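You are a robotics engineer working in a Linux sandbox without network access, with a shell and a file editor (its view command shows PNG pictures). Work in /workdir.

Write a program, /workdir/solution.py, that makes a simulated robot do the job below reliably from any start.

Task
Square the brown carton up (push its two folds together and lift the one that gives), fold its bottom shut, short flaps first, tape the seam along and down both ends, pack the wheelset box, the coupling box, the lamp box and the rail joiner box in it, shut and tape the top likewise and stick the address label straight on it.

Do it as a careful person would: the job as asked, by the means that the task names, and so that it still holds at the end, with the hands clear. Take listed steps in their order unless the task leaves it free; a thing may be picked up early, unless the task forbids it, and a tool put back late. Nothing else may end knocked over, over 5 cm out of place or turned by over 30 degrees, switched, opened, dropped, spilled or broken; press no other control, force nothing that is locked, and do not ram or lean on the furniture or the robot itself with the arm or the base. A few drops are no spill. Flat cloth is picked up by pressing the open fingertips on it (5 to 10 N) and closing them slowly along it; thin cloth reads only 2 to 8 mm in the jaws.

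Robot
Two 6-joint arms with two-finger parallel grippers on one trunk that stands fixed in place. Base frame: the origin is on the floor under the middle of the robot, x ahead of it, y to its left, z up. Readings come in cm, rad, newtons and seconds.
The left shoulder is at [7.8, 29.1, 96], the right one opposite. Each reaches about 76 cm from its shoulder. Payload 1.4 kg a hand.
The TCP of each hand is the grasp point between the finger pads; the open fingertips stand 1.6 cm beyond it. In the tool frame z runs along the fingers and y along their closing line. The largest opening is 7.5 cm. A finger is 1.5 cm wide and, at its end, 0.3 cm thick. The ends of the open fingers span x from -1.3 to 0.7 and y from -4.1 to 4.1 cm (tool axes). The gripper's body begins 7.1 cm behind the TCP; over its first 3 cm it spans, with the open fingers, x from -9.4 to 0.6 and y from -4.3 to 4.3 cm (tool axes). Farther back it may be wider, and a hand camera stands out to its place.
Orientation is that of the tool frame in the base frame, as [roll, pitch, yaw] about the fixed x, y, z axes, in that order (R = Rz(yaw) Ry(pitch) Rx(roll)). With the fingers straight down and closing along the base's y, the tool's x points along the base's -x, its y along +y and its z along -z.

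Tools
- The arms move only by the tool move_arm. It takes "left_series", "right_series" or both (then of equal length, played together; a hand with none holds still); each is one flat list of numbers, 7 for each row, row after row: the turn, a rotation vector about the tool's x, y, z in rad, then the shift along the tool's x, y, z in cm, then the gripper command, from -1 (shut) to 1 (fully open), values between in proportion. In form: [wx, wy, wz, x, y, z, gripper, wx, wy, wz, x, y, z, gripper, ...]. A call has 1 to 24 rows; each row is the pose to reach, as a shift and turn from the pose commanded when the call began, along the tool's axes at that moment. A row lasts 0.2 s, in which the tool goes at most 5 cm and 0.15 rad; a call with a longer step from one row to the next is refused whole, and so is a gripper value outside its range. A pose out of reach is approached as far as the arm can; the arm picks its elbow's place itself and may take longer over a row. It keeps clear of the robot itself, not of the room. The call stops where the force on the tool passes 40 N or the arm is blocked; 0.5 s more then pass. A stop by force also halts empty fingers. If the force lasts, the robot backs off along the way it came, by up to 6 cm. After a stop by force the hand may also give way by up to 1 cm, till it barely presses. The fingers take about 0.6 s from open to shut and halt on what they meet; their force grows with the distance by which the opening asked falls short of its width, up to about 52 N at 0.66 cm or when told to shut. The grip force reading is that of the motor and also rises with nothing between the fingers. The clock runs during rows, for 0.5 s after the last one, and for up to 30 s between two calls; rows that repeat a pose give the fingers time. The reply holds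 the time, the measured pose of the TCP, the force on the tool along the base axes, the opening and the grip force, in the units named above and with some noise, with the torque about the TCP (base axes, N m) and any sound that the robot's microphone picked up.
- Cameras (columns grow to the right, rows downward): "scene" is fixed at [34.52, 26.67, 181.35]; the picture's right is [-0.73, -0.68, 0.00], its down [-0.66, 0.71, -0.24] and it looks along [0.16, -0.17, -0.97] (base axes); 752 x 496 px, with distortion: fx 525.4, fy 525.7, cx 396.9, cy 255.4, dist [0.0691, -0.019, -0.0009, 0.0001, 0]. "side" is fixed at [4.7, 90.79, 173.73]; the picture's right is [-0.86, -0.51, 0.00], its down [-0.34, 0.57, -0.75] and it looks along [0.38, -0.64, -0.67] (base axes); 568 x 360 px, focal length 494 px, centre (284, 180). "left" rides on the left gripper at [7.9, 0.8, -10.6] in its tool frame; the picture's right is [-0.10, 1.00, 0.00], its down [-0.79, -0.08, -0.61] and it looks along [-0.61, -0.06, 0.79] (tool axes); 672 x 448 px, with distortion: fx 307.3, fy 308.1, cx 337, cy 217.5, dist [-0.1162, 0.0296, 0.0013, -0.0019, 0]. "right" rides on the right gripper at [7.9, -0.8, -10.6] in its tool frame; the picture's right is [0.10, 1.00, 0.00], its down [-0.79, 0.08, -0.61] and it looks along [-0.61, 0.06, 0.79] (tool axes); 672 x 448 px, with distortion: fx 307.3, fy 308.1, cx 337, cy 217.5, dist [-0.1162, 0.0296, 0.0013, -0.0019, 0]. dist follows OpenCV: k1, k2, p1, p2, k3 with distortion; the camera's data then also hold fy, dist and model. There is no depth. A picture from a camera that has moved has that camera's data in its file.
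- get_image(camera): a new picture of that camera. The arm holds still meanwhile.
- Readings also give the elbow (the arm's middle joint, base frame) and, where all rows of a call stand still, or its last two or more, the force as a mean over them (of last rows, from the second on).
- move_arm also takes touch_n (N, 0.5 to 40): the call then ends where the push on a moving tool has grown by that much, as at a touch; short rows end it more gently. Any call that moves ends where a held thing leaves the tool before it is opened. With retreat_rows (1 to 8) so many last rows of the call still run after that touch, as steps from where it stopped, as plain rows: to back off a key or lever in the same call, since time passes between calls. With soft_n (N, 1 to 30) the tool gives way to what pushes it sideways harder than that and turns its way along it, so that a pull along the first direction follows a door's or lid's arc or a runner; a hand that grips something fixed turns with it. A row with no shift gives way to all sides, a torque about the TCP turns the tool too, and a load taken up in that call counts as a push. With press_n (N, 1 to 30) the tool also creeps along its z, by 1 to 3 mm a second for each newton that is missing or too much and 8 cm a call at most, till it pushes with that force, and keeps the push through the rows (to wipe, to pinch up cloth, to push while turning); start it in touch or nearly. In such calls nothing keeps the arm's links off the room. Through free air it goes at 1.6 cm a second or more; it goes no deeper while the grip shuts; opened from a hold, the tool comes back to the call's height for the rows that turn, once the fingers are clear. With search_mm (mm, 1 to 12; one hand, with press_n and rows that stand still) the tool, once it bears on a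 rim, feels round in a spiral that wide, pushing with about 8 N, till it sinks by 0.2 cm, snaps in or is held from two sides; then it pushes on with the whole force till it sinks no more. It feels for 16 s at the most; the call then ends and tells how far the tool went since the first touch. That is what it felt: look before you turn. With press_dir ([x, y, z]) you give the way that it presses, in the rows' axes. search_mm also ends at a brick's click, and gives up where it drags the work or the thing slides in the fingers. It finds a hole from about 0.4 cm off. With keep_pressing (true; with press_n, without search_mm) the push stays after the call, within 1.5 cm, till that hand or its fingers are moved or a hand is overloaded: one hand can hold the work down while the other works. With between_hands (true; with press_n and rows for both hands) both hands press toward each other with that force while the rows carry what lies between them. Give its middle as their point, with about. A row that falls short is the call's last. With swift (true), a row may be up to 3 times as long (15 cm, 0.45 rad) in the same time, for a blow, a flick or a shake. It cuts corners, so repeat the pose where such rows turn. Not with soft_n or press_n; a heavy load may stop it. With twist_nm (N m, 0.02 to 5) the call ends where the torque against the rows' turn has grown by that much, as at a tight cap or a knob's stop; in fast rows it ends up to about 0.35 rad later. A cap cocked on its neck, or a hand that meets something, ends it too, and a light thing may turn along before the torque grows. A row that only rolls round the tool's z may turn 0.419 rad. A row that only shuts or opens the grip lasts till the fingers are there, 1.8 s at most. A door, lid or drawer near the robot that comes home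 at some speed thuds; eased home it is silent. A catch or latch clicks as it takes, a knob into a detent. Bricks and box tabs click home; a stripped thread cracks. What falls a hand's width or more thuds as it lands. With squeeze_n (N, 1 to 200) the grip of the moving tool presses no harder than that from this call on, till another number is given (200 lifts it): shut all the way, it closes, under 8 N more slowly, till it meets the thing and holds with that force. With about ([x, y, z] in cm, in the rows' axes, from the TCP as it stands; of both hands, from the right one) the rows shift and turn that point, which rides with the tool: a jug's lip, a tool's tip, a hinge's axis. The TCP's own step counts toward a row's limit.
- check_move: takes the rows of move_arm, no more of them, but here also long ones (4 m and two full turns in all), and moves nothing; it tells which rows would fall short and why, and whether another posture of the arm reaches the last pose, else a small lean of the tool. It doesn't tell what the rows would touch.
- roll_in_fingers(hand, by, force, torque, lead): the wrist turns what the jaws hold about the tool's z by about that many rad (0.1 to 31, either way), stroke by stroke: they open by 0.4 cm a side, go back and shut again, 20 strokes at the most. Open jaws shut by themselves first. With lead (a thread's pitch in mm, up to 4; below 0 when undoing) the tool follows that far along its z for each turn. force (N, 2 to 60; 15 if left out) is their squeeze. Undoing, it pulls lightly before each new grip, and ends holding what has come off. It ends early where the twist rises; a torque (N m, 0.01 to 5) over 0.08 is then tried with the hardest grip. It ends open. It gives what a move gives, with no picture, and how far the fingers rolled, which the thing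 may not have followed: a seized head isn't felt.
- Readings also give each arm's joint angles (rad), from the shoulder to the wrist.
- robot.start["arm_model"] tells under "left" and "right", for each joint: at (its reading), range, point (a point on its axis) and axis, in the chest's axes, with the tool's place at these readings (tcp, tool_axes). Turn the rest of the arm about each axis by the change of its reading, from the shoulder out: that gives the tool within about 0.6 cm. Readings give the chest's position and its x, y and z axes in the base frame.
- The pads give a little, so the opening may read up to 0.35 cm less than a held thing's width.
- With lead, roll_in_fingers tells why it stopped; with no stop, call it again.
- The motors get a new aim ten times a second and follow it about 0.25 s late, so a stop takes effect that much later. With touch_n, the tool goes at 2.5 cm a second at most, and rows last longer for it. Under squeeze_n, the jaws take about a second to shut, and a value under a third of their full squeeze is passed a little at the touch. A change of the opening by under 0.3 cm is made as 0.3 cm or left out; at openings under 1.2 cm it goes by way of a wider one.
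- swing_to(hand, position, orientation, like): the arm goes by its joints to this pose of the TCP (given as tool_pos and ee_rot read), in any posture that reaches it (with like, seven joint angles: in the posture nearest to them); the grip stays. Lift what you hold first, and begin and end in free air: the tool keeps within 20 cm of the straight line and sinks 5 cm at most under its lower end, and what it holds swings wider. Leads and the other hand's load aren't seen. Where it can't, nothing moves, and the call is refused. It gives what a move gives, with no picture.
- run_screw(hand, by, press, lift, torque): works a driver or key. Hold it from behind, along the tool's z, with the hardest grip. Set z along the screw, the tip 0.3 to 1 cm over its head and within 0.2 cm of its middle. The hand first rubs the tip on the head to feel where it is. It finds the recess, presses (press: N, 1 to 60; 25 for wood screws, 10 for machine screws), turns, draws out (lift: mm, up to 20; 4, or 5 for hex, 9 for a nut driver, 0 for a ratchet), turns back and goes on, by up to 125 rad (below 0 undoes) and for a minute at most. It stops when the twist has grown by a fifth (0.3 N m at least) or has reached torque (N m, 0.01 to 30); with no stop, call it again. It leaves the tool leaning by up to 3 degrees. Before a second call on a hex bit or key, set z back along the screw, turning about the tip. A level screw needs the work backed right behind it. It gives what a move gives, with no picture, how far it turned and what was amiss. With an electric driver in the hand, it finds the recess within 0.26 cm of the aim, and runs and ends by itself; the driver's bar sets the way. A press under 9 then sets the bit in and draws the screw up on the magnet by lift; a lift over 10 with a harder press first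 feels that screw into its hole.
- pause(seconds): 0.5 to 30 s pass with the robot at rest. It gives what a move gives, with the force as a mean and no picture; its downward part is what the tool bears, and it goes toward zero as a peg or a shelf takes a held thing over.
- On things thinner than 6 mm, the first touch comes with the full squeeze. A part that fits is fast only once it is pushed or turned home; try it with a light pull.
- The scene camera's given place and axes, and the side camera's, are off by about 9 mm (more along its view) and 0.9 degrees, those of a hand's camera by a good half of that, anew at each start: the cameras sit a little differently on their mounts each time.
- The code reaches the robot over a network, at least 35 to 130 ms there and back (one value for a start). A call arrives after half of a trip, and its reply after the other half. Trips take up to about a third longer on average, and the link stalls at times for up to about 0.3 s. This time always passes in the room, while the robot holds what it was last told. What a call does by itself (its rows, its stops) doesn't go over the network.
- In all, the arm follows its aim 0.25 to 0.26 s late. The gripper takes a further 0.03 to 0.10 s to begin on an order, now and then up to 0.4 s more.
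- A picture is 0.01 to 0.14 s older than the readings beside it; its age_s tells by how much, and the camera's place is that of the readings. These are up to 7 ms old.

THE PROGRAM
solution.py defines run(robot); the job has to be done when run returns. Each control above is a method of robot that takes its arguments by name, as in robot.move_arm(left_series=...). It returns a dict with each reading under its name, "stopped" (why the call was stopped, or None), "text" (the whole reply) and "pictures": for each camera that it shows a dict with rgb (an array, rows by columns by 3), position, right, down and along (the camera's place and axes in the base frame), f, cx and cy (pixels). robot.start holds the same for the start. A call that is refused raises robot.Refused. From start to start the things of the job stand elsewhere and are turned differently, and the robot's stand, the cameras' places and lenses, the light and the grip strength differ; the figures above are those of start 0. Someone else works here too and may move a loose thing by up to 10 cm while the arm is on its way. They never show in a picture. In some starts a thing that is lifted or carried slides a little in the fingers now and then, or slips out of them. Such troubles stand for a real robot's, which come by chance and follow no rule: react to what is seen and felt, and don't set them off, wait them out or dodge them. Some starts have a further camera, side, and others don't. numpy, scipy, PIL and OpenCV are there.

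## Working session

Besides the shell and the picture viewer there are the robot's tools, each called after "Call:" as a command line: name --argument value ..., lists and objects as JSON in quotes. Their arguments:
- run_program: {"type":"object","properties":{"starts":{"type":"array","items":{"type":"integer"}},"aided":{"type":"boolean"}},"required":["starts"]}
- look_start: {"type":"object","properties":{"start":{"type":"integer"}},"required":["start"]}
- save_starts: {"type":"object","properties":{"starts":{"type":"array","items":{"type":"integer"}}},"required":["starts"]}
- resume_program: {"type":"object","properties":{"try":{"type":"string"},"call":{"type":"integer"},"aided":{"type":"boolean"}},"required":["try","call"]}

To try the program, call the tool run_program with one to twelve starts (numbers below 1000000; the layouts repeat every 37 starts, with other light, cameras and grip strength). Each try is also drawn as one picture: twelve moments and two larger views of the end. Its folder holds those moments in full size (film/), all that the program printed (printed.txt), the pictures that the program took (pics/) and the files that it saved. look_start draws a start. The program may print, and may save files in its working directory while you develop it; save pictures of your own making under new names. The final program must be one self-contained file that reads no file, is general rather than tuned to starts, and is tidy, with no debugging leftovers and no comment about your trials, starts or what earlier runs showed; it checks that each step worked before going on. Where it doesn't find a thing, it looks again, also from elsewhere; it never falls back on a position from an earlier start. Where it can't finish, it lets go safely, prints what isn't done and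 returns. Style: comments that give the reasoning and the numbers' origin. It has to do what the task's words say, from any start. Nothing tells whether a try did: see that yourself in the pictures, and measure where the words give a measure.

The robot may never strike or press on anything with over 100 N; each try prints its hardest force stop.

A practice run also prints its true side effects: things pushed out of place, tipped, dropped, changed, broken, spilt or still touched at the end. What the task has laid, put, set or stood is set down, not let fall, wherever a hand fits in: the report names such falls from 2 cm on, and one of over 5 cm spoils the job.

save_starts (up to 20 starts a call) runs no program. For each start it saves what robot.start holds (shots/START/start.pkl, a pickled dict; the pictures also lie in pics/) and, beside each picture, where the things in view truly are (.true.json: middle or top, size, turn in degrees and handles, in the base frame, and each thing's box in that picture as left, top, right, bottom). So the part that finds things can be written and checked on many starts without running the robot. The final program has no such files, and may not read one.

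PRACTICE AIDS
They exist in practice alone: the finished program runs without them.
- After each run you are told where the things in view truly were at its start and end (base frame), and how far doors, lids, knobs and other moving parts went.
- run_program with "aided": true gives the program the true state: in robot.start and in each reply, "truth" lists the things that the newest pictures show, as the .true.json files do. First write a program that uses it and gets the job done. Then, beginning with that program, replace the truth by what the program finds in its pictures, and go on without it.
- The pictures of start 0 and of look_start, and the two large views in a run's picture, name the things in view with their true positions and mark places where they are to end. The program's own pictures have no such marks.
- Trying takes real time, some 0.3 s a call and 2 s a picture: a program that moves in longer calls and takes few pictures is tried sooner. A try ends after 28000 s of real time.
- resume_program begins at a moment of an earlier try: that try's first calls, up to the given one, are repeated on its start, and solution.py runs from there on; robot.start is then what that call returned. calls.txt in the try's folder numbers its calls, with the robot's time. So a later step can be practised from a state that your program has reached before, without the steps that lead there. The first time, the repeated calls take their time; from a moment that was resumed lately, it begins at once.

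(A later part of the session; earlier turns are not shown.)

```bash
cd /workdir; sed -n 1,480p src/f_job.py
```

```text
# ---------------------------------------------------------------------------------------
# The job
# ---------------------------------------------------------------------------------------

# A thing that lies about: its looks, the least score of a true match, and the middle and
# size of the room it takes. The scores lie between those of true and of false matches.
Thing = namedtuple("Thing", "shape score middle size")
THINGS = {
    "board": Thing(board_shape(), 0.4, (0, 0, -BOARD[2] / 2), BOARD),
    "label": Thing(label_shape(True), 0.7, (1.4, 0, -3.75), (14.2, 12, 7.5)),
    "gun": Thing(gun_shape(), 0.45, (9.3, 1.75, 2.9), (30.7, 12.5, 5.8)),
    "flat carton": Thing(flat_shape(), 0.66, (0, -HALF_X, 0.6), (2 * OPEN, 2 * (HALF_X + HALF_Y), 1.2)),
}
CARTON_SCORE = 0.22
GUN_EVIDENCE = 12
TRIES = 7


def sliding_grasp(tilt, gun, up=0):
    return Goal(gun.at(0, 0, 1 + up), aim(gun.yaw, tilt))


def working_grasp(gun, up=0):
    """4 cm ahead of the handle's middle, with the tool's x toward the gun's nose: only so
    can the wrist roll it through the whole stroke."""
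    return Goal(gun.at(4, 0, 0.5 + up), aim(gun.yaw, 0, 180))


WORKING_GRIP = Pose(*working_grasp(Place(NOTHING, 0))[:2])
STRETCHES = "right end", "seam", "left end"

# The carton is worked on with its right end turned toward the right arm, which can then
# reach round to the far flap while the left hand brings the gun from the near side.
WORK_YAW = -22
PACKING_LEAN = 17   # lifts the hand's camera over the short flap

# From these two poses the left hand's camera sees the bench beside and behind the carton.
SCANNING = Goal(vec(29, 43, 106), aim(24, 29), gap=WIDE), Goal(vec(33, 55, 107), aim(-2, 34, -50), gap=WIDE)

# For calibrating, left hand and right. The fingertips are shown to the scene camera flat
# side up, over the middle of the work: x, y and azimuth. The hands' cameras look down on
# the things with their wrists rolled all ways: x, y, z, azimuth, tilt and roll.
SHOWING = (((52, 22, -35), (48, -10, 45)), ((52, 18, -50), (50, 2, 80)), ((42, 20, -30), (42, 4, 60)))
LOOKING = (((44, 24, 96, -17, 13, 100), (43, -9, 97, 42, 28, -100)),
           ((42, 18, 95, 5, 18, 0), (36, -15, 96, 30, 14, 0)),
           ((47, 22, 93, 12, 14, -100), (43, -14, 95, 13, 38, 100)),
           ((51, 25, 95, 18, 14, -140), (45, -4, 94, -23, 30, 140)))


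class Job:
    def __init__(self, robot):
        self.robot = robot
        self.rig = Rig(robot)
        self.left, self.right = self.rig.hands
        self.places = {}
        self.carton = None
        self.gun_home = None   # where the gun lay at first
        self.gun_park = None   # where it lies ready
        self.gun_grip = None   # the hand's pose in its axes
        self.first_offset = None   # where the hand's camera saw it when it was taken
        self.errors = None     # of the cameras and arms, once they are calibrated
        self.sizes = {name: size for name, (_, size) in BOXES.items()}   # as they lie
        self.attitudes = []    # how else the carton may be lying if a turn goes wrong
        self.way_out = []      # takes the left hand out of the carton
        self.lost = set()      # things whose places are in doubt
        self.label_grip = None
        self.label_laid = False

    def steps(self):
        """What is to be done, in order."""
        close = (("fold the short flaps of the {}", self.fold_short_flaps),
                 ("fold the long flaps of the {}", self.fold_long_flaps),
                 ("tape the {}", self.tape))
        return [("find the things", self.survey),
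                ("lay the tape gun ready", self.park_gun),
                ("square the carton up", self.square),
                ("stand the carton bottom up", self.stand_up),
                *[(name.format("bottom"), step) for name, step in close],
                ("turn the carton over", self.turn_over),
                *[("pack the " + name, partial(self.pack, name)) for name in BOXES],
                *[(name.format("top"), step) for name, step in close],
                ("put the tape gun back", self.return_gun),
                ("stick the label on", self.stick_label)]

    def attempt(self, step):
        """Every step starts from what it finds, so after a snag it can simply be run again."""
        for tries in range(TRIES):
            try:
                if tries:
                    self.clear_hands()
                    self.take_stock()
                return step()
            except (Snag, self.robot.Refused) as snag:
                if tries == TRIES - 1:
                    raise Snag(str(snag)) from snag
                print(f"Once more, since {snag}.")

    def clear_hands(self):
        """Lets go of the carton, backs away from it and puts down what is carried."""
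        rig, eased = self.rig, {}
        for hand in rig.hands:
            if hand.holds not in (None, "label") and hand.width < 1:
                self.note(hand.holds, self.places[hand.holds])
                self.lost.add(hand.holds)
                hand.let_go()
            on_card = not hand.holds and hand.gap == 0 and hand.width > 0.12
            eased[hand] = [Goal(hand.p, hand.R, gap=hand.width + 1.5 if on_card else hand.gap)] * 3
        rig.send(eased)
        way_out, self.way_out = self.way_out, []
        above = [goal for goal in way_out if goal.p[2] > self.left.p[2]]
        if above:
            rig.go(self.left, *above)
        for hand in rig.hands:
            # The best of some short ways: back along the fingers, up, or out to either side.
            ways = [Goal(hand.p + 4 * way + 2 * Z, hand.R) for way in (-hand.R[:, 2], Z, Y, -Y, -X)]
            ways = [goal for goal in ways if hand.joints_for(goal)[1] > 0] + [Goal(hand.p, hand.R)]
            rig.go(hand, max(ways, key=lambda goal: rig.ease(hand, [goal])), step=1)
            hand.recover_command()
        if self.left.holds == "gun":
            self.lay_gun_down()

    def take_stock(self):
        self.rest()
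        for hand in self.rig.hands:
            hand.recover_command()
        if self.carton:
            self.see_carton("shear", "near", "far", "left", "right")
        if "gun" in self.lost:
            self.fetch_gun()

    def give_up(self):
        for wind_down in (self.clear_hands, self.put_boxes_down, self.rest):
            try:
                wind_down()
            except (Snag, self.robot.Refused) as snag:
                print(f"While letting go: {snag}.")

    # -- Looking ------------------------------------------------------------------------

    def look(self, camera="scene"):
        picture = self.robot.get_image(camera=camera)["pictures"][camera]
        view = View(picture, self.left.covers() + self.right.covers(), 1 if camera == "scene" else 2)
        if self.errors is None:
            return view
        if camera == "scene":
            return view.moved(self.errors[camera])
        hand = self.left if camera == "left" else self.right
        return hand.arm.carry(view, hand.joints, self.errors[camera, "camera"])

    def rest(self, *hands):
        """Takes the hands out of the view: out to the sides, or with a load to its refuge."""
        goals = {hand: hand.refuge if hand.holds else Goal(vec(29, 55 * hand.side, 100), aim(47 * hand.side, 30))
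                 for hand in hands or self.rig.hands}
        goals = {hand: goal for hand, goal in goals.items() if goal and length(goal.p - hand.p) > 3}
        if goals:
            self.rig.travel(goals)

    def note(self, name, place):
        self.places[name] = place
        self.rig.obstacles[name] = [block(place, self.thing(name).middle, self.thing(name).size)]

    def thing(self, name):
        if name in BOXES:
            return Thing(box_shape(name, self.sizes[name]), 0.42, (0, 0, self.sizes[name][2] / 2), self.sizes[name])
        return THINGS[name]

    def note_carton(self, carton):
        self.carton = carton.grounded()
        self.rig.obstacles["carton"] = [self.carton.block()]

    def spot(self, view, name, guesses, reach, swing):
        """Notes the thing's place if the view shows it near one of the guesses."""
        strayed = name in BOXES and name in self.places
        if strayed:
            # Glare can wash a box's colour out, and then another box would fit as well.
            view.covers += [block(self.places[other], (0, 0, size[2] / 2), vec(*size) + 0.8)
                            for other, size in self.sizes.items() if other != name]
        thing = self.thing(name)
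        place, score = max((view.find(thing.shape, guess, reach, swing) for guess in guesses), key=lambda fit: fit[1])
        if strayed:
            # A box that may have fallen can lie on any face, and on the board or beside it.
            place = place._replace(p=vec(*place.p[:2], self.ground(place.p)))
            long, wide, high = BOXES[name][1]
            fits = [(*view.find(box_shape(name, size), place, 2, 90), size, bonus) for size, bonus in (
                ((long, wide, high), 0.05), ((long, high, wide), 0), ((wide, high, long), 0))]
            place, score, self.sizes[name], _ = max(fits, key=lambda fit: fit[1] + fit[3])
        if score > thing.score:
            self.note(name, place)
        return score > thing.score

    def ground(self, point):
        """The height of what lies under a point: the carton's floor, the board or the bench."""
        for place, half, height in ((self.carton and self.carton.place, (HALF_X, HALF_Y), 2 * CARD),
                                    (self.places["board"], (BOARD[0] / 2, BOARD[1] / 2), BOARD[2])):
            if place and (np.abs(place.local(point)[:2]) < half).all():
                return BENCH + height
        return BENCH

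    def search(self, name):
        """Finds a thing that is no longer where it was: from above, else from the hands."""
        last = self.places[name]
        reach, swing = (22, 90) if name in BOXES else (12, 45)
        self.rest()
        if self.spot(self.look(), name, [last], reach, swing):
            return
        hand = self.left if last.p[1] > 5 else self.right
        toward = last.p - hand.arm.turret
        for azimuth in bearing(toward) + vec(0, 25, -25):
            goal = self.rig.choose(hand, [Goal(last.p + rz(azimuth) @ vec(-back, 0, 22), aim(azimuth, 16 + back))
                                          for back in (9, 15, 21)], lambda goal: [goal])
            self.rig.travel({hand: goal})
            if self.spot(self.look(hand.name), name, [last], 12, swing):
                return
        raise Snag(f"the {name} is not to be found")

    def reach_for(self, name, goals_of, camera):
        """Travels to goals beside a thing, and makes sure that it hasn't been moved since."""
        for _ in range(3):
            before = self.places[name]
            self.rig.travel(goals_of(before))
            if self.look(camera).confirms(self.thing(name).shape, before, 0.8 * self.thing(name).score, 1.2):
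                return before
            self.search(name)
            if length(self.places[name].p - before.p) < 1:
                self.rig.travel(goals_of(self.places[name]))
                return self.places[name]
        raise Snag(f"the {name} keeps being elsewhere")

    def see_carton(self, *unknown):
        """Measures the carton's place and the named angles, and tells how it lies."""
        for _ in range(2):
            self.rest()
            view = self.look()
            carton, score = max((guess.fit(view, unknown) for guess in (self.carton, *self.attitudes)),
                                key=lambda fit: view.evidence(fit[0].shape(), fit[0].place))
            if score > CARTON_SCORE * (2 if carton.shape().spots else 1):
                self.attitudes = []
                return self.note_carton(carton)
            unknown = "shear", "near", "far", "left", "right"
        raise Snag("the carton is not to be seen as it should be")

    def approach(self, goals_of):
        """Travels to goals beside the carton, and makes sure that it hasn't been moved."""
        for _ in range(3):
            before = self.carton.place
            self.rig.travel(goals_of(before))
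            if self.look().confirms(self.carton.shape(), before, CARTON_SCORE, 0.8):
                return before
            self.see_carton()
            if not self.carton.place.differs(before, 0.8, 3):
                self.rig.travel(goals_of(self.carton.place))
                return self.carton.place
        raise Snag("the carton keeps being elsewhere")

    def survey(self):
        # Till the things are found, all that is lower than the feeder counts as taken.
        # Behind the work stands the instruction card.
        self.rig.obstacles = {"bench": [Block(vec(100, 0, BENCH - 20), LEVEL, vec(73, 200, 20))],
                              "trunk": [Block(vec(0, 0, 66), LEVEL, vec(15.8, 45, 20)),
                                        *[Block(vec(4, y, 90), LEVEL, vec(8, 4, 12)) for y in (-30, 30)]],
                              "card": [Block(vec(80, 25, 95), LEVEL, vec(15, 27, 15))],
                              "unseen": [Block(vec(65, 0, BENCH), LEVEL, vec(35, 70, 9))]}
        self.places = {}
        self.rest()
        view = self.look()
        found = self.spot(view, "board", [Place(vec(57, -18, BENCH + BOARD[2]), 0)], (12, 16), 35)
        if found:
            board = self.places["board"]
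            ends = [Place(board.at(11 * end, 0, LABEL_Z - board.p[2]), board.yaw + 90 - 90 * end)
                    for end in (1, -1)]
            found = (self.spot(view, "label", ends, 6, 15)
                     and all(self.spot(view, name, [board], (20, 10), 30) for name in BOXES))
        if not (found and self.spot(view, "flat carton", [Place(vec(48, 20, BENCH), 0)], (10, 18), 35)):
            raise Snag("not everything is in view")
        guess = Place(vec(42, 42, BENCH), 0)
        self.spot(view, "gun", [guess], (10, 18), 35)
        if self.errors is None:
            self.calibrate(view)
        if "gun" not in self.places:
            self.places["gun"] = guess
            self.search("gun")
        del self.rig.obstacles["unseen"]
        board = self.places["board"]
        corners = np.array([board.at(x * BOARD[0] / 2, y * BOARD[1] / 2, 0) for x in (-1, 1) for y in (-1, 1)])
        # There is bench at least as near as the board and the gun's butt, which lie on it.
        self.front = min(corners[:, 0].min(), self.places["gun"].at(-6.5, 0, 0)[0])
        self.board_edge = corners[:, 1].max()
        self.rig.obstacles["card"] = [Block(vec(max(self.front + 48, 80), 25, 95), LEVEL, vec(15, 27, 15))]

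    def calibrate(self, scene):
        hands = self.rig.hands
        things = {name: (self.thing(name).shape, place) for name, place in self.places.items()}
        calibration = Calibration(hands, things, scene)
        for poses in SHOWING:
            self.rig.travel({hand: Goal(vec(x, y, 93), aim(azimuth, 68, 90 * hand.side), gap=0)
                             for hand, (x, y, azimuth) in zip(hands, poses)})
            view = self.look()
            view.covers = []
            for hand in hands:
                calibration.add_fingertips(view, hand)
        calibration.solve()
        for poses in LOOKING:
            self.rig.travel({hand: Goal(vec(*pose[:3]), aim(*pose[3:]), gap=WIDE) for hand, pose in zip(hands, poses)})
            for hand in hands:
                calibration.add_hand_picture(self.look(hand.name), hand)
        calibration.solve()
        self.errors = calibration.errors
        for hand in hands:
            hand.correct(self.errors[hand.name])
        for name in things:
            self.note(name, calibration.place(name, self.errors))
        self.rest()

    # -- The tape gun ---------------------------------------------------------------------

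    def grasp_gun(self, grasp):
        """Shuts the left hand on the handle; grasp gives its goal for a place of the gun."""
        rig, hand = self.rig, self.left
        if "gun" in self.lost:
            self.fetch_gun()
        self.lost.add("gun")
        gun = self.reach_for("gun", lambda gun: {hand: grasp(gun, 6)._replace(gap=WIDE)}, "left")
        rig.go(hand, grasp(gun))
        rig.grip(hand, 0, squeeze_n=200)
        if not 1.5 < hand.width < 3:   # the handle is 2.2 cm thick
            self.let_gun_go()
            raise Snag("the fingers missed the gun's handle")
        return gun

    def let_gun_go(self):
        self.rig.grip(self.left, WIDE)
        self.rig.shift(self.left, -6 * self.left.goal.R[:, 2], step=2.5)

    def note_gun(self, place):
        self.note("gun", place)
        self.lost.discard("gun")

    def slide_gun(self, target):
        """Slides the gun over the bench. It turns about its handle with its nose far from
        the robot, so it goes outward before it turns to the left, and turns back first."""
        def way(gun):
            return gun, Place(target.p, gun.yaw) if target.yaw > gun.yaw else Place(gun.p, target.yaw), target

        tilt = self.rig.choose(self.left, (0, 8, 16, 24), lambda tilt: [
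            sliding_grasp(tilt, place, up) for place in way(self.places["gun"]) for up in (0, 6)],
            without=("gun", "flat carton"))
        gun = self.grasp_gun(partial(sliding_grasp, tilt))
        self.rig.go(self.left, *[sliding_grasp(tilt, place) for place in way(gun)[1:]], step=2)
        self.let_gun_go()
        self.note_gun(target)

    def park_gun(self):
        """Lays the gun out of the carton's way, nose to the left, where the wrist can
        take it from both sides."""
        first = max(50, self.places["flat carton"].p[1] + 22, self.flat_spot().p[1] + 22)
        spots = [Place(vec(self.front + x, first + y, BENCH), yaw)
                 for y in (0, -2, -4) for x in (9, 7.5, 6) for yaw in (98, 103, 108)]

        def grasps(gun):
            return [grasp(gun, up) for grasp in (partial(sliding_grasp, 0), working_grasp) for up in (0, 6)]

        self.gun_home = self.gun_home or self.places["gun"]
        self.gun_park = self.rig.choose(self.left, spots, grasps, without=("gun", "flat carton"))
        self.slide_gun(self.gun_park)

    def return_gun(self):
        self.slide_gun(self.gun_home)

    def hold_gun(self, grip):
        held, self.gun_grip = grip.inverse(), grip
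        self.left.take("gun", np.column_stack([held.at(GUN_BALLS[:, :3]), GUN_BALLS[:, 3]]), self.left.refuge,
                       (held.at(GUN_MIDDLE), -GUN_WEIGHT * Z))
        self.rig.obstacles.pop("gun", None)

    def take_gun(self):
        hand = self.left
        self.grasp_gun(working_grasp)
        self.hold_gun(WORKING_GRIP)
        self.rig.shift(hand, NOTHING, 6 * Z)
        self.first_offset = self.gun_offset()[0]
        self.check_grip()
        hand.refuge = hand.goal

    def gun_offset(self):
        return gun_offset(self.look("left"), Pose(self.left.tip, self.left.R).then(WORKING_GRIP.inverse()))

    def check_grip(self):
        """Makes the roller the hand's working point, wherever the handle has slid to. Across
        the handle the camera is only good for changes, and the gun may have pitched."""
        offset, score = self.gun_offset()
        along, across = offset[0], offset[2] - self.first_offset[2]
        if score > 0.28:
            self.hold_gun(WORKING_GRIP._replace(p=WORKING_GRIP.p - (along, 0, across)))
        if score < 0.28 or abs(along) > 2 or abs(across) > 0.6:
            raise Snag("the gun has slid in the fingers")
        self.left.work_with(self.gun_grip.inverse().at(ROLLER))

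    def gun_rests(self):
        """Poses in which the gun may be let go, the park first, and how much speaks against
        each. Rolled by up to 55 degrees it drops onto its plate, its middle by 2.5 cm. One
        that is upside down has to be stood on edge first."""
        park = self.gun_park
        poses = [(park.p, park.R, -20)]
        for roll, pitch, x, y, yaw in product((0, 25, 45, 55, -25, -45, 85, 100, -85), (0, 15, 35), (11, 16, 21),
                                              (-4, 3, 10), range(-180, 180, 20)):
            R = rz(park.yaw + yaw) @ ry(pitch) @ rx(roll)
            poses.append((vec(self.front + x, park.p[1] + y, 0) - R @ GUN_MIDDLE, R,
                          100 * (abs(roll) > 60) + abs(yaw) / 15))
        p, R, faults = map(np.array, zip(*poses))
        rests = on_bench(Pose(p, R))
        corners = rests.at(GUN_CORNERS)
        free = ((corners[..., 0].min(1) > self.front + 2)
                & (distances(corners, self.rig.blocks(("bench", "gun"))).min((1, 2)) > 5))
        free[0] = True
        # Pointing down, the fingers reach 44 cm.
        faults += np.maximum(length((rests.at(HANDLE) - self.left.arm.turret)[:, :2]) - 44, 0)
        return rests.pick(free), (faults + 8 * (rests.at(GUN_MIDDLE)[:, 2] - BENCH))[free]

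    def rests_in_reach(self, grip, joints, rests, faults):
        """Adds to the faults how tight each rest is for the arm in this grip, and how far
        the arm has to swing from these joint angles."""
        tool = rests.then(grip)
        ease = np.min([self.left.eases(Goal(tool.p + way, tool.R, gap=WIDE), self.rig.blocks(["gun"]))
                       for way in (NOTHING, 4 * Z - 4 * tool.R[..., 2])], 0)
        swing = np.abs(self.left.joints_for(tool)[0] - joints) @ LEVERS
        return faults + np.interp(ease, (0, 0.1, 0.3, 1), (1000, 20, 4, 0)) + 0.15 * swing

    def lay_gun_down(self):
        """At the best rest that there is a way to, or else right where it is."""
        rig, hand = self.rig, self.left
        hand.work_with(NOTHING)
        rests, faults = self.gun_rests()
        faults = self.rests_in_reach(self.gun_grip, hand.joints, rests, faults)
        rest = on_bench(Pose(hand.tip, hand.R).then(self.gun_grip.inverse()))
        for best in np.argsort(faults)[:min((faults < 500).sum(), 12):3]:
            p, R = rests.pick(best).then(self.gun_grip)
            if rig.try_travel({hand: Goal(p + 5 * Z, R)}):
                rest = rests.pick(best)
                break
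        p, R = rest.then(self.gun_grip)
        rig.go(hand, Goal(p + 0.5 * Z, R), step=0.8)
        hand.let_go()
        rig.obstacles["gun"] = gun_blocks(rest)
        rig.go(hand, Goal(p, R))
        self.let_gun_go()
        if length(rest.p - self.gun_park.p) < 0.1:
            self.note_gun(self.gun_park)

    def fetch_gun(self):
        """Brings a gun that has fallen or been moved back to its park. Each round gets it
        nearer, or nearer to lying right side up."""
        shoved_from = NOTHING
        for _ in range(8):
            views = []
            for goal in SCANNING:
                self.rig.travel({self.left: goal})
                views.append(self.look("left"))
            views.append(self.look())
            for view in views:
                view.covers += self.rig.obstacles.get("carton", [])
            gun, evidence = find_gun(views)
            if evidence < GUN_EVIDENCE:
                raise Snag("the gun is not to be found")
            place = Place(vec(*gun.p[:2], BENCH), bearing(gun.R[:, 0]))
            if gun.R[2, 2] > cos(15) and not place.differs(self.gun_park, 2, 8):
                return self.note_gun(place)
            self.rig.obstacles["gun"] = gun_blocks(gun)
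            fault, grip, skew = self.best_gun_grip(gun)
            shove = self.drag_gun if abs(gun.R[2, 2]) > cos(50) else self.topple_gun
            if fault > (75 if length(gun.p - shoved_from) > 3 else 500) and shove(gun):
                shoved_from = gun.p
            elif fault < 500:
                self.carry_gun(gun, grip, skew)
            else:
                break
        raise Snag("the gun can't be got back to its place")

    def best_gun_grip(self, gun):
```

```bash
cd /workdir; sed -n 481,930p src/f_job.py
```

```text
        """The grip that allows the best rest, what speaks against it, and how far the fingers
        are turned from it. They may come 20 degrees askew: they turn the gun as they shut."""
        rig, hand = self.rig, self.left
        grips, (rests, faults) = gun_grips(), self.gun_rests()
        tools, options = gun.then(grips), [(np.inf, None, None)]
        for skew in [NOTHING] + [np.radians(angle) * axis for angle in (20, -20) for axis in (gun.R[:, 0], Z)]:
            R = turn(skew) @ tools.R
            ease = np.min([hand.eases(Goal(tools.p - back * R[..., 2], R, gap=WIDE), rig.blocks(["card"]))
                           for back in (0, 2, 4, 7)], 0)
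            joints, room = hand.joints_for(Goal(tools.p + 4 * Z, R))
            # The farther a grip is from the centre of mass, the sooner the gun droops in it.
            options += [(30 * length(skew) + 25 * (1 - ease[k]) + length(grips.p[k] - GUN_MIDDLE)
                         + self.rests_in_reach(grips.pick(k), joints[k], rests, faults).min(), grips.pick(k), turn(skew))
                        for k in np.flatnonzero((ease > 0.15) & (room > 0.03))]
        return min(options, key=lambda option: option[0])

    def carry_gun(self, gun, grip, skew):
        rig, hand = self.rig, self.left
        p, R = gun.then(grip)
        far, *near = [Goal(p - back * skew @ R[:, 2], skew @ R, gap=WIDE) for back in (7, 4, 0)]
        rig.travel({hand: far})
        rig.go(hand, *near, step=1)
        rig.grip(hand, 0, squeeze_n=200)
        if hand.width < 1.5:
            return self.let_gun_go()
        self.hold_gun(grip)
        rig.shift(hand, NOTHING, 4 * Z, step=1)
        self.lay_gun_down()

    def reach_out(self, points, gap):
        """Goals that take the left fingertips through the points, slanted outward as far as
        the reach demands, or None."""
        def goals(style):
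            axes = [aim(bearing(point - self.left.arm.turret) + style[0], style[1]) for point in points]
            return [Goal(point - 0.7 * R[:, 0], R, gap=gap) for point, R in zip(points, axes)]

        best = goals(self.rig.choose(self.left, product((0, -15, -30), (30, 40, 50, 58)), goals, ("gun", "card")))
        return best if self.rig.ease(self.left, best, ("gun", "card")) > -0.5 else None

    def topple_gun(self, gun):
        """Tips a gun that stands on edge onto its plate. Gives whether that can be done."""
        rim, side = gun.at(HUB) + (ROLL_RADIUS - 1.5) * Z, gun.R[:, 2] * (1, 1, 0)
        goals = self.reach_out([rim + 7 * side + 6 * Z, rim + 7 * side, rim - 5 * side, rim + 6 * Z], 0)
        if goals:
            self.rig.travel({self.left: goals[0]})
            self.rig.go(self.left, *goals[1:], step=0.8)
        return bool(goals)

    def drag_gun(self, gun):
        """Draws a lying gun past the carton and nearer, with the fingertips bearing on its
        roll; they shut on the knob there, if it is uppermost. Gives whether that can be done."""
        rig, hand = self.rig, self.left
        top = gun.at(HUB) + 2.7 * Z
        clear = self.gun_park.p[1] - 15 - gun.at(GUN_CORNERS)[:, 1].min()
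        end = vec(self.front + 9, top[1] + clear, top[2])
        goals = length(end - top) > 6 and self.reach_out(
            [top + 4 * Z, top, top + (-4, max(clear, 0), 0), end, end + 5 * Z], 5.5)
        if goals:
            rig.travel({hand: goals[0]})
            lower = rig.feel({hand: goals[1]._replace(push=-10 * Z)}) * Z
            rig.grip(hand, 0, squeeze_n=200)
            rig.obstacles["gun"] = gun_blocks(gun._replace(p=gun.p + end - top))
            rig.go(hand, *[Goal(goal.p - lower, goal.R, -10 * Z) for goal in goals[2:4]], step=1)
            rig.go(hand, goals[3]._replace(p=goals[3].p - lower), goals[4])
        return bool(goals)

    # -- Squaring -------------------------------------------------------------------------

    def lying_spot(self):
        """Where the hands get at the short flaps of the lying carton with their cameras
        between trunk and bench: far out, but short of the card, 35 cm behind the front."""
        return Place(vec(min(51.5, self.front + 20.5), np.clip(self.board_edge + 29, 20, 27), BENCH), -6)

    def flat_spot(self):
        """The right fingertip needs 4 cm between its fold and the board. If that puts the
        carton far to the left, it has to lie nearer for the right arm to reach."""
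        x, y, _ = self.lying_spot().p
        more = max(self.board_edge + 29 - y, 0)
        return Place(vec(min(x, 51.5 - more), y + more, BENCH), min(more, 5) - 6)

    def drag_flat(self, target):
        """Slides the flat carton with a fingertip on each of its upper walls."""
        def tip(style, place, height, force=0):
            x, y, azimuth, tilt = style
            R = aim(azimuth, tilt)
            return Goal(place.at(x, y, height) - 0.6 * R[:, 0], R, -force * Z, 0)

        styles = {hand: self.rig.choose(
            hand, [(x, y, azimuth, tilt) for tilt in (15, 30, 45) for x in (0, -4)],
            lambda style: [tip(style, place, height) for place in (self.places["flat carton"], target)
                           for height in (1, 5)], without=("flat carton",))
            for hand, y, azimuth in ((self.left, 5, -10), (self.right, -19, 40))}

        def tips(place, height, force=0):
            return {hand: tip(style, place, height, force) for hand, style in styles.items()}

        flat = self.reach_for("flat carton", partial(tips, height=5), "scene")
        stations = tips(flat, 1.3), tips(flat, 0.9, 6), tips(target, 0.9, 6), tips(target, 1.3), tips(target, 5)
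        self.rig.move({hand: [goals[hand] for goals in stations] for hand in styles}, step=1)
        self.note("flat carton", target)
        self.search("flat carton")

    def square(self):
        if self.carton is None:
            self.open_flat()
        self.lean_over()
        self.see_carton("shear")
        if abs(self.carton.shear) > 12:
            raise Snag("the carton doesn't stay square")

    def open_flat(self):
        """The right fingertip has to bear on its fold at the height of the crease, about a
        centimetre above where it bears on the bench; only then do the two layers part.
        Lower, the carton is lifted shut; higher, the fingertip slips over it."""
        height = 0.95
        for _ in range(8):
            if self.places["flat carton"].differs(self.flat_spot(), 2, 4):
                self.drag_flat(self.flat_spot())
            change = self.raise_wall(height)
            if not change:
                return
            height += change
            self.search("flat carton")
        raise Snag("the flat carton doesn't open")

    def raise_wall(self, height):
        """Pushes the folds together and lifts the right one till its wall is upright; the
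        left fingertip stands on the bench as a stop. If the carton stays flat, it gives how
        much higher the next try should be."""
        rig, left, right = self.rig, self.left, self.right
        stop_pose = rz(15) @ ry(-12) @ aim(-90, 24, 90)
        low_pose = rz(-12) @ ry(-14) @ rx(30) @ aim(0, 0)
        wall = 2 * HALF_X

        def beside(flat, up=2.2):
            return {left: Goal(flat.at(0.3, HALF_Y + 1.5, up), flat.R @ stop_pose, gap=0),
                    right: Goal(flat.at(0.3, -HALF_Y - wall - 1.5, up), flat.R @ low_pose, gap=0)}

        def squeeze(*stations):
            """Lifts and pushes; gives how far apart the folds then are."""
            rig.move({left: [Goal(stop, left.goal.R, -0.6 * force * along - 6 * Z) for _, force in stations],
                      right: [Goal(start + up * Z, flat.R @ low_pose, force * along) for up, force in stations]},
                     step=0.5)
            return length(right.tip - left.tip)

        def arc(angle, high_pose):
            # The creases push back with 8 N at first and 4 N at last. Only a harder push,
            # aimed toward the other fold, keeps the lower wall on the bench.
            push = rx(-0.7 * angle) @ Y * np.interp(angle, (35, 70), (12, 7))
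            return Goal(start - 0.5 * Z + (along * (1 - cos(angle)) + Z * sin(angle)) * wall,
                        flat.R @ blend(low_pose, high_pose, (angle - 20) / 60), flat.R @ push)

        def let_go(change):
            rig.move({hand: [Goal(hand.tip - hand.goal.R[:, 2], hand.goal.R), goal]
                      for hand, goal in beside(flat, 4).items()})
            return change

        flat = self.reach_for("flat carton", beside, "scene")
        along = flat.R @ Y
        rig.move({hand: [goal._replace(push=-4 * Z)] for hand, goal in beside(flat, 0.2).items()}, step=0.5)
        rig.go(left, Goal(left.tip, left.goal.R, -6 * Z))
        rig.settle(right, Goal(right.tip + height * Z, right.goal.R), within=0.07)
        rig.shift(right, 3.6 * along, step=0.5)
        stop, start = left.tip, right.tip
        flat_length = squeeze((1, 4), (2.5, 4))
        # The creases give at 10 to 16 N.
        if flat_length < 2 * HALF_Y + wall - 1.5 or squeeze((2.5, 10), (2.5, 19)) < flat_length - 2.5:
            return let_go(-0.2)
        squeeze((2.5, 12))
        high_pose = rig.choose(right, [rz(5) @ ry(-a) @ rx(b) @ aim(0, 0) for a, b in ((32, 32), (38, 37), (44, 42))],
                               lambda pose: [arc(a, pose) for a in (50, 90)], without=("flat carton",))
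        rig.go(right, arc(20, high_pose), arc(35, high_pose), step=1)
        # With the wall raised by 35 degrees, the folds are 1.6 cm closer than when flat;
        # the harder push adds 0.5 cm to that in the readings.
        closer = flat_length - length(right.tip - left.tip)
        if not 1.1 < closer < 3.5:
            rig.go(right, arc(15, high_pose), Goal(start, flat.R @ low_pose, along * 2), step=1)
            return let_go(0.16 if closer < 2 else -0.12)
        # The stop has to make way for the left wall. Friction on the bench takes over.
        bear = flat.R @ vec(0, 2, -11)
        rig.go(right, *[arc(a, high_pose) for a in range(45, 80, 10)], arc(82, high_pose)._replace(push=bear), step=1.2)
        rig.go(left, Goal(stop + 0.5 * Z + along, left.goal.R), Goal(stop + 3 * Z + 4 * along, left.goal.R))
        rig.go(right, arc(90, high_pose)._replace(push=bear), step=1.2)
        del rig.obstacles["flat carton"]
        self.note_carton(Carton(Place(start + along * (wall + HALF_Y + 0.3) - flat.R @ X * 0.3, flat.yaw), True, False))
        return 0

    def lean_over(self):
        """The creases spring back by about 50 degrees. So the carton is leant 45 degrees
        past square by a fingertip on its upper wall, and kept so while they creep."""
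        rig, left, right = self.rig, self.left, self.right
        place, begin = self.carton.place, int(90 + self.carton.shear)
        pose = place.R @ ry(-25) @ aim(-90, 20, 90)
        # The creases of the lower wall lie one card up, and the fingertip two more above that.
        pivot = vec(*place.at(0, -2 - HALF_X * sin(self.carton.shear), 0)[:2], BENCH + 2 * CARD)

        def on_top(angle, radius):
            return Goal(pivot + place.R @ vec(0, -cos(angle), sin(angle)) * radius, pose, gap=0)

        top = on_top(begin, 2 * HALF_X)
        rig.travel({left: top._replace(p=top.p + 3 * Z)})
        pivot += (0.3 - rig.feel({left: top._replace(p=top.p + 0.3 * Z, push=-5 * Z)})) * Z
        if length(right.tip - place.p) < 20:
            rig.shift(right, 1.5 * Z - place.R @ Y * 3)
        rig.go(left, *[on_top(a, 13.9) for a in range(begin, 125, 10)], on_top(130, 14.1), on_top(136, 14.1), step=1.2)
        rig.pause(10)
        rig.go(left, *[on_top(a, 14.3) for a in (130, 120, 110, 100, 88)], on_top(88, 18), step=1.2)
        self.note_carton(self.carton._replace(shear=0))

    # -- Turning --------------------------------------------------------------------------

    def tumble(self, grip, radius, after):
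        """A quarter turn, near side up. The carton is pinched between two fingertips on its
        end walls, at grip (x and z), off its centre of mass toward the side that is to come
        up. Lifted by radius, it swings round under its own weight; it is set down as after.
        """
        after = after.grounded()
        end = Place(after.place.at(grip[1], 0, -grip[0]), after.place.yaw)
        # Swinging, the far side reaches out by the radius, which must stay short of the card.
        # The hands sag by 0.4 cm, and the carton creeps down in the pinch by up to 1 cm.
        high = Place(vec(min(end.p[0] - 2, 61 - radius), end.p[1], BENCH + radius + 2.2), end.yaw)

        def path(place):
            start = Place(place.at(grip[0], 0, grip[1]), place.yaw)
            return [start, Place(start.p + (high.p - start.p) * (0.4, 0.15, 0.5), start.yaw), high,
                    Place(end.p + end.R @ vec(-1.5, 0, 1.2), end.yaw), Place(end.p + 0.1 * Z, end.yaw)]

        # 4 N hold the carton's 1 N with room to spare, and still let it swing.
        self.attitudes = [after, self.carton._replace(place=after.place).grounded()]
        self.carry(path, 4)
        self.note_carton(after)
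        self.see_carton()
        if self.carton.lying != after.lying:
            raise Snag("the carton has swung back")

    def bring(self, spot, distance=3, angle=8):
        """Slides the carton to a spot, unless it is about there."""
        target = self.carton._replace(place=spot).grounded()
        if self.carton.place.differs(target.place, distance, angle):
            self.carry(lambda place: [place, target.place], 6)
            self.note_carton(target)
            self.see_carton(*() if target.foot_shut else ["shear"])

    def carry(self, path, force):
        """Pinches the end walls and takes the line between the fingertips along a path,
        which is a function of the carton's place."""
        rig = self.rig

        def touch(hand, style, axis, half, force=0):
            azimuth, tilt = style
            R = aim(axis.yaw / 2 - hand.side * azimuth, tilt, 90 * hand.side)
            # The corner on the camera's side is the one that touches.
            return Goal(axis.at(0, hand.side * half, 0) - 0.7 * R[:, 0], R, axis.R @ Y * -hand.side * force, 0)

        styles = {hand: rig.choose(hand, [(first - less, tilt) for tilt in (70, 62, 54) for less in (0, 8, 16)],
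                                   lambda style: [touch(hand, style, axis, half) for axis in path(self.carton.place)
                                                  for half in (END, END + 3)], without=("carton",))
                  for hand, first in ((self.left, 65), (self.right, 72))}

        def pinch(axis, half, force=0):
            return {hand: touch(hand, style, axis, half, force) for hand, style in styles.items()}

        def follow(stations):
            rig.move({hand: [goals[hand] for goals in stations] for hand in styles}, step=1)

        axes = path(self.approach(lambda place: pinch(path(place)[0], END + 3)))
        half = END - rig.feel(pinch(axes[0], END, force), before=0.9, beyond=1.3, stride=0.3)
        follow([pinch(axis, half, force) for axis in axes[1:3]])
        if axes[3:]:
            rig.pause(2)   # for the swing to die down
            follow([pinch(axis, half, force) for axis in axes[3:]])
        follow([pinch(axes[-1], half + away) for away in (1, 3.5)])

    def work_spot(self, least_y=14, from_board=16.5, from_feeder=35):
        """The right hand passes over the boxes, but not over a feeder at the board's near end."""
        label = self.places["label"].p
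        if label[0] < self.places["board"].p[0]:
            least_y = max(least_y, label[1] + from_feeder)
        return Place(vec(np.clip(self.front + 10, 45, 48), max(least_y, self.board_edge + from_board), 0), WORK_YAW)

    def standing_spot(self):
        """Where the carton is stood up; the right wrist can't follow it round to the working yaw."""
        return Place(self.work_spot(from_board=13.5, from_feeder=29).p - X, -6)

    def packing_spot(self):
        """Farther left, to leave room for handing the boxes over."""
        return self.work_spot(25, 28)._replace(yaw=-16)

    def stand_up(self):
        """The open tube would shear in a pinch, so each hand grips a short flap. The wrists
        pitch through only half the turn; then they take a new grip, one after the other."""
        if not self.carton.lying:
            return
        rig = self.rig

        def on_flap(hand, start, spot, grip, turned, up=0.7, out=0, gap=None):
            """A grip is how far across the flap it is, and the tilt it would have at no turn."""
            across, tilt = grip
            middle = start.p + (spot.p - start.p) * min(turned / 45, 1)
            middle[2] = BENCH + OPEN * sin(turned) + (MID_X + CARD / 2) * cos(turned) + up
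            R = rz(start.yaw + (spot.yaw - start.yaw) * turned / 90) @ ry(turned)
            return Goal(middle + R @ vec(2.6 - OPEN - out, hand.side * MID_Y, across), R @ aim(0, tilt), gap=gap)

        def easiest(spot, grips, stations):
            """The best grip for each hand, and the ease of the one that is worse off."""
            def goals(hand, grip):
                return [on_flap(hand, self.carton.place, spot, grip, *station) for station in stations]

            best = {hand: rig.choose(hand, grips, partial(goals, hand), without=("carton",)) for hand in rig.hands}
            return best, min(rig.ease(hand, goals(hand, grip), without=("carton",)) for hand, grip in best.items())

        # Low on the flap at first, for the fingers' slanted backs to clear the upper flap.
        def first_grips(spot):
            return easiest(spot, [(-4.8, tilt) for tilt in (72, 68, 65, 62)], ((0, 0, 3.5), (0, 0), (45,)))

        def second_grips(spot):
            return easiest(spot, [(across, tilt) for across in (1, -2) for tilt in range(108, 145, 5)],
                           ((45,), (90,), (90, 0.2, 3)))

        spot = self.standing_spot()
        spots = [Place(spot.p + X * x, spot.yaw + yaw) for x in (1, -1) for yaw in (-6, 0, 6)]
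        spot = max(spots, key=lambda spot: min(second_grips(spot)[1], 0.7))
        if first_grips(spot)[1] < 0.15:
            self.bring(self.lying_spot(), 0)
        if self.carton.shear < -6:
            self.square()
        first, second = first_grips(spot)[0], second_grips(spot)[0]
        start = self.approach(lambda place: {
            hand: on_flap(hand, place, spot, grip, 0, 8, 4.5, 4.5) for hand, grip in first.items()})

        def together(grips, *stations, **options):
            rig.move({hand: [on_flap(hand, start, spot, grip, *station) for station in stations]
                      for hand, grip in grips.items()}, **options)

        together(first, (0, 0, 3.5), (0, 0))
        for hand in rig.hands:
            self.grip_card(hand)
        self.attitudes = [self.carton._replace(place=spot, lying=lying).grounded() for lying in (True, False)]
        together(first, *[(turned,) for turned in (0, 15, 30, 45)], step=1.2)
        for hand, grip in second.items():
            rig.grip(hand, 2)
            together({hand: grip}, (45,))
            self.grip_card(hand)
        together(second, (60,), (75,), (90,), (90, 0.2), step=1.2)
        self.note_carton(self.carton._replace(place=spot, lying=False))
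        together(second, (90, 0.2, 0, 3), (90, 0.2, 0, 3))
        rig.move({hand: [Goal(hand.goal.p - 6 * hand.goal.R[:, 2], hand.goal.R)] for hand in rig.hands})
        self.see_carton("shear")
        if self.carton.lying:
            raise Snag("the carton has fallen back")

    def grip_card(self, hand):
        self.rig.grip(hand, 0, squeeze_n=200)
        if hand.width < 0.12:
            raise Snag("the fingers missed the flap")

    def turn_over(self):
        """Two more quarter turns. The open flaps draw the centre of mass 1.1 cm their way."""
        spot = self.packing_spot()
        spot.p[1] = min(spot.p[1], 26)   # farther left, the hand would come down on the gun
        if not self.carton.foot_shut:
            self.tumble((-4, -1.1), np.hypot(OPEN - 1.1, MID_X + 4), Carton(spot, True, True))
        if self.carton.lying:
            self.tumble((-3.4, 0), np.hypot(SHUT + 3.4, MID_X), Carton(spot, False, True))

    # -- Folding --------------------------------------------------------------------------

    def fold_short_flaps(self):
        """A push on one flap would slide the light carton, so each is first creased while
        the other hand backs the opposite wall. They spring back by two fifths of their
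        deepest fold, so both are then pushed as far into the carton as they go."""
        for hand in self.rig.hands:
            if getattr(self.carton, hand.name) < 30:
                self.push_short_flaps([hand], 84)
        self.push_short_flaps(self.rig.hands, 134)
        if min(self.carton.left, self.carton.right) < 62:
            raise Snag("a short flap stands up again")

    def push_short_flaps(self, pushers, deepest):
        if self.carton.foot_shut:
            # Far to the left, the left wrist can't follow a carton that is turned so much.
            spot = self.work_spot()
            self.bring(spot._replace(yaw=np.interp(spot.p[1], (17, 24), (WORK_YAW, -9))))
        else:
            self.bring(self.standing_spot(), 4, 16)   # sliding may shear the open tube
        rig = self.rig
        begin = {hand: getattr(self.carton, hand.name) for hand in pushers}
        fingers = hand_points(0)
        fingers = fingers[fingers[:, 2] > -8] + 0.3 * X

        def on_flap(hand, style, place, angle, force=5.5, off=0):
            if hand in pushers:
                # A crease yields at about 30 N cm, 27 degrees from where it rests.
                angle, radius = max(angle, begin[hand]), np.interp(angle, (40, 60), (5, 5.6))
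                force = min(force, 0.2 * (angle - begin[hand]))
            else:
                angle, radius, force = 0, -1.5, min(force, 0.2 * angle) * cos(angle)
            azimuth, roll, x = style
            R = aim(-hand.side * azimuth, np.interp(angle, (60, 134), (60, 34)), hand.side * roll)
            inward = -hand.side * Y
            outward, normal = inward * sin(angle) + Z * cos(angle), Z * sin(angle) - inward * cos(angle)
            points = fingers @ R.T
            stands_off = -(points @ normal)[points @ outward + radius < FLAP].min()
            tip = (vec(x, hand.side * MID_Y, SHORT_HINGE) + outward * radius
                   + normal * (stands_off + CARD / 2 + off) + 0.3 * R[:, 0])
            return Goal(place.at(*tip), place.R @ R, place.R @ -normal * force, 0)

        # Only these slants keep the hand between the long flaps and off the end wall.
        styles = {hand: rig.choose(hand, [(54, 50, 0), (50, 45, 0.3), (46, 48, 0.2)],
                                   lambda style: [on_flap(hand, style, self.carton.place, a, off=off)
                                                  for a, off in ((0, 3), (70, 3), (90, 0), (deepest, 0))],
                                   without=("carton",))
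                  for hand in rig.hands}
        place = self.approach(lambda place: {hand: on_flap(hand, styles[hand], place, 0, off=3) for hand in rig.hands})

        def fold(stations, step):
            rig.move({hand: [on_flap(hand, styles[hand], place, *station) for station in stations]
                      for hand in rig.hands}, step=step)

        self.note_carton(self.carton._replace(**{hand.name: 0.58 * deepest for hand in pushers}))
        fold([(a,) for a in (0, *range(14, deepest + 1, 10))], 0.7)
        rig.pause(2)
        fold([(share * deepest, force) for share, force in ((0.9, 4), (0.78, 2), (0.67, 1), (0.56, 0))]
             + [(0.52 * deepest, 0, 2), (35, 0, 4)], 1.5)
        self.see_carton("shear", "left", "right")

    def fold_long_flaps(self):
        """Creases the long flaps, the far one first, so that they lean well in."""
        if min(self.carton.left, self.carton.right) < 62:
            self.fold_short_flaps()
        self.bring(self.work_spot())
        for name, side in (("far", 1), ("near", -1)):
            if getattr(self.carton, name) < 28:
                self.roll_flap(name, side)
                self.see_carton("near", "far")
            if getattr(self.carton, name) < 28:
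                raise Snag(f"the {name} flap stands up again")

    def roll_flap(self, name, side):
        """Takes a long flap by its right corner and rolls it in about its crease. A push
        would slide the light carton; a twist doesn't. The short flaps' edges would jam the
        first long flap, so the left hand keeps them down till that flap lies over them."""
        rig, left, right = self.rig, self.left, self.right
        begin = getattr(self.carton, name)

        def corner(place, tilt, angle, out=0, force=0, gap=None):
            R = ry(-side * angle)
            tip = vec(side * MID_X, 0, LONG_HINGE) + R @ vec(0, -8 - out, 5.2)
            return Goal(place.at(*tip), place.R @ R @ aim(90, tilt), -force * Z, gap)
```

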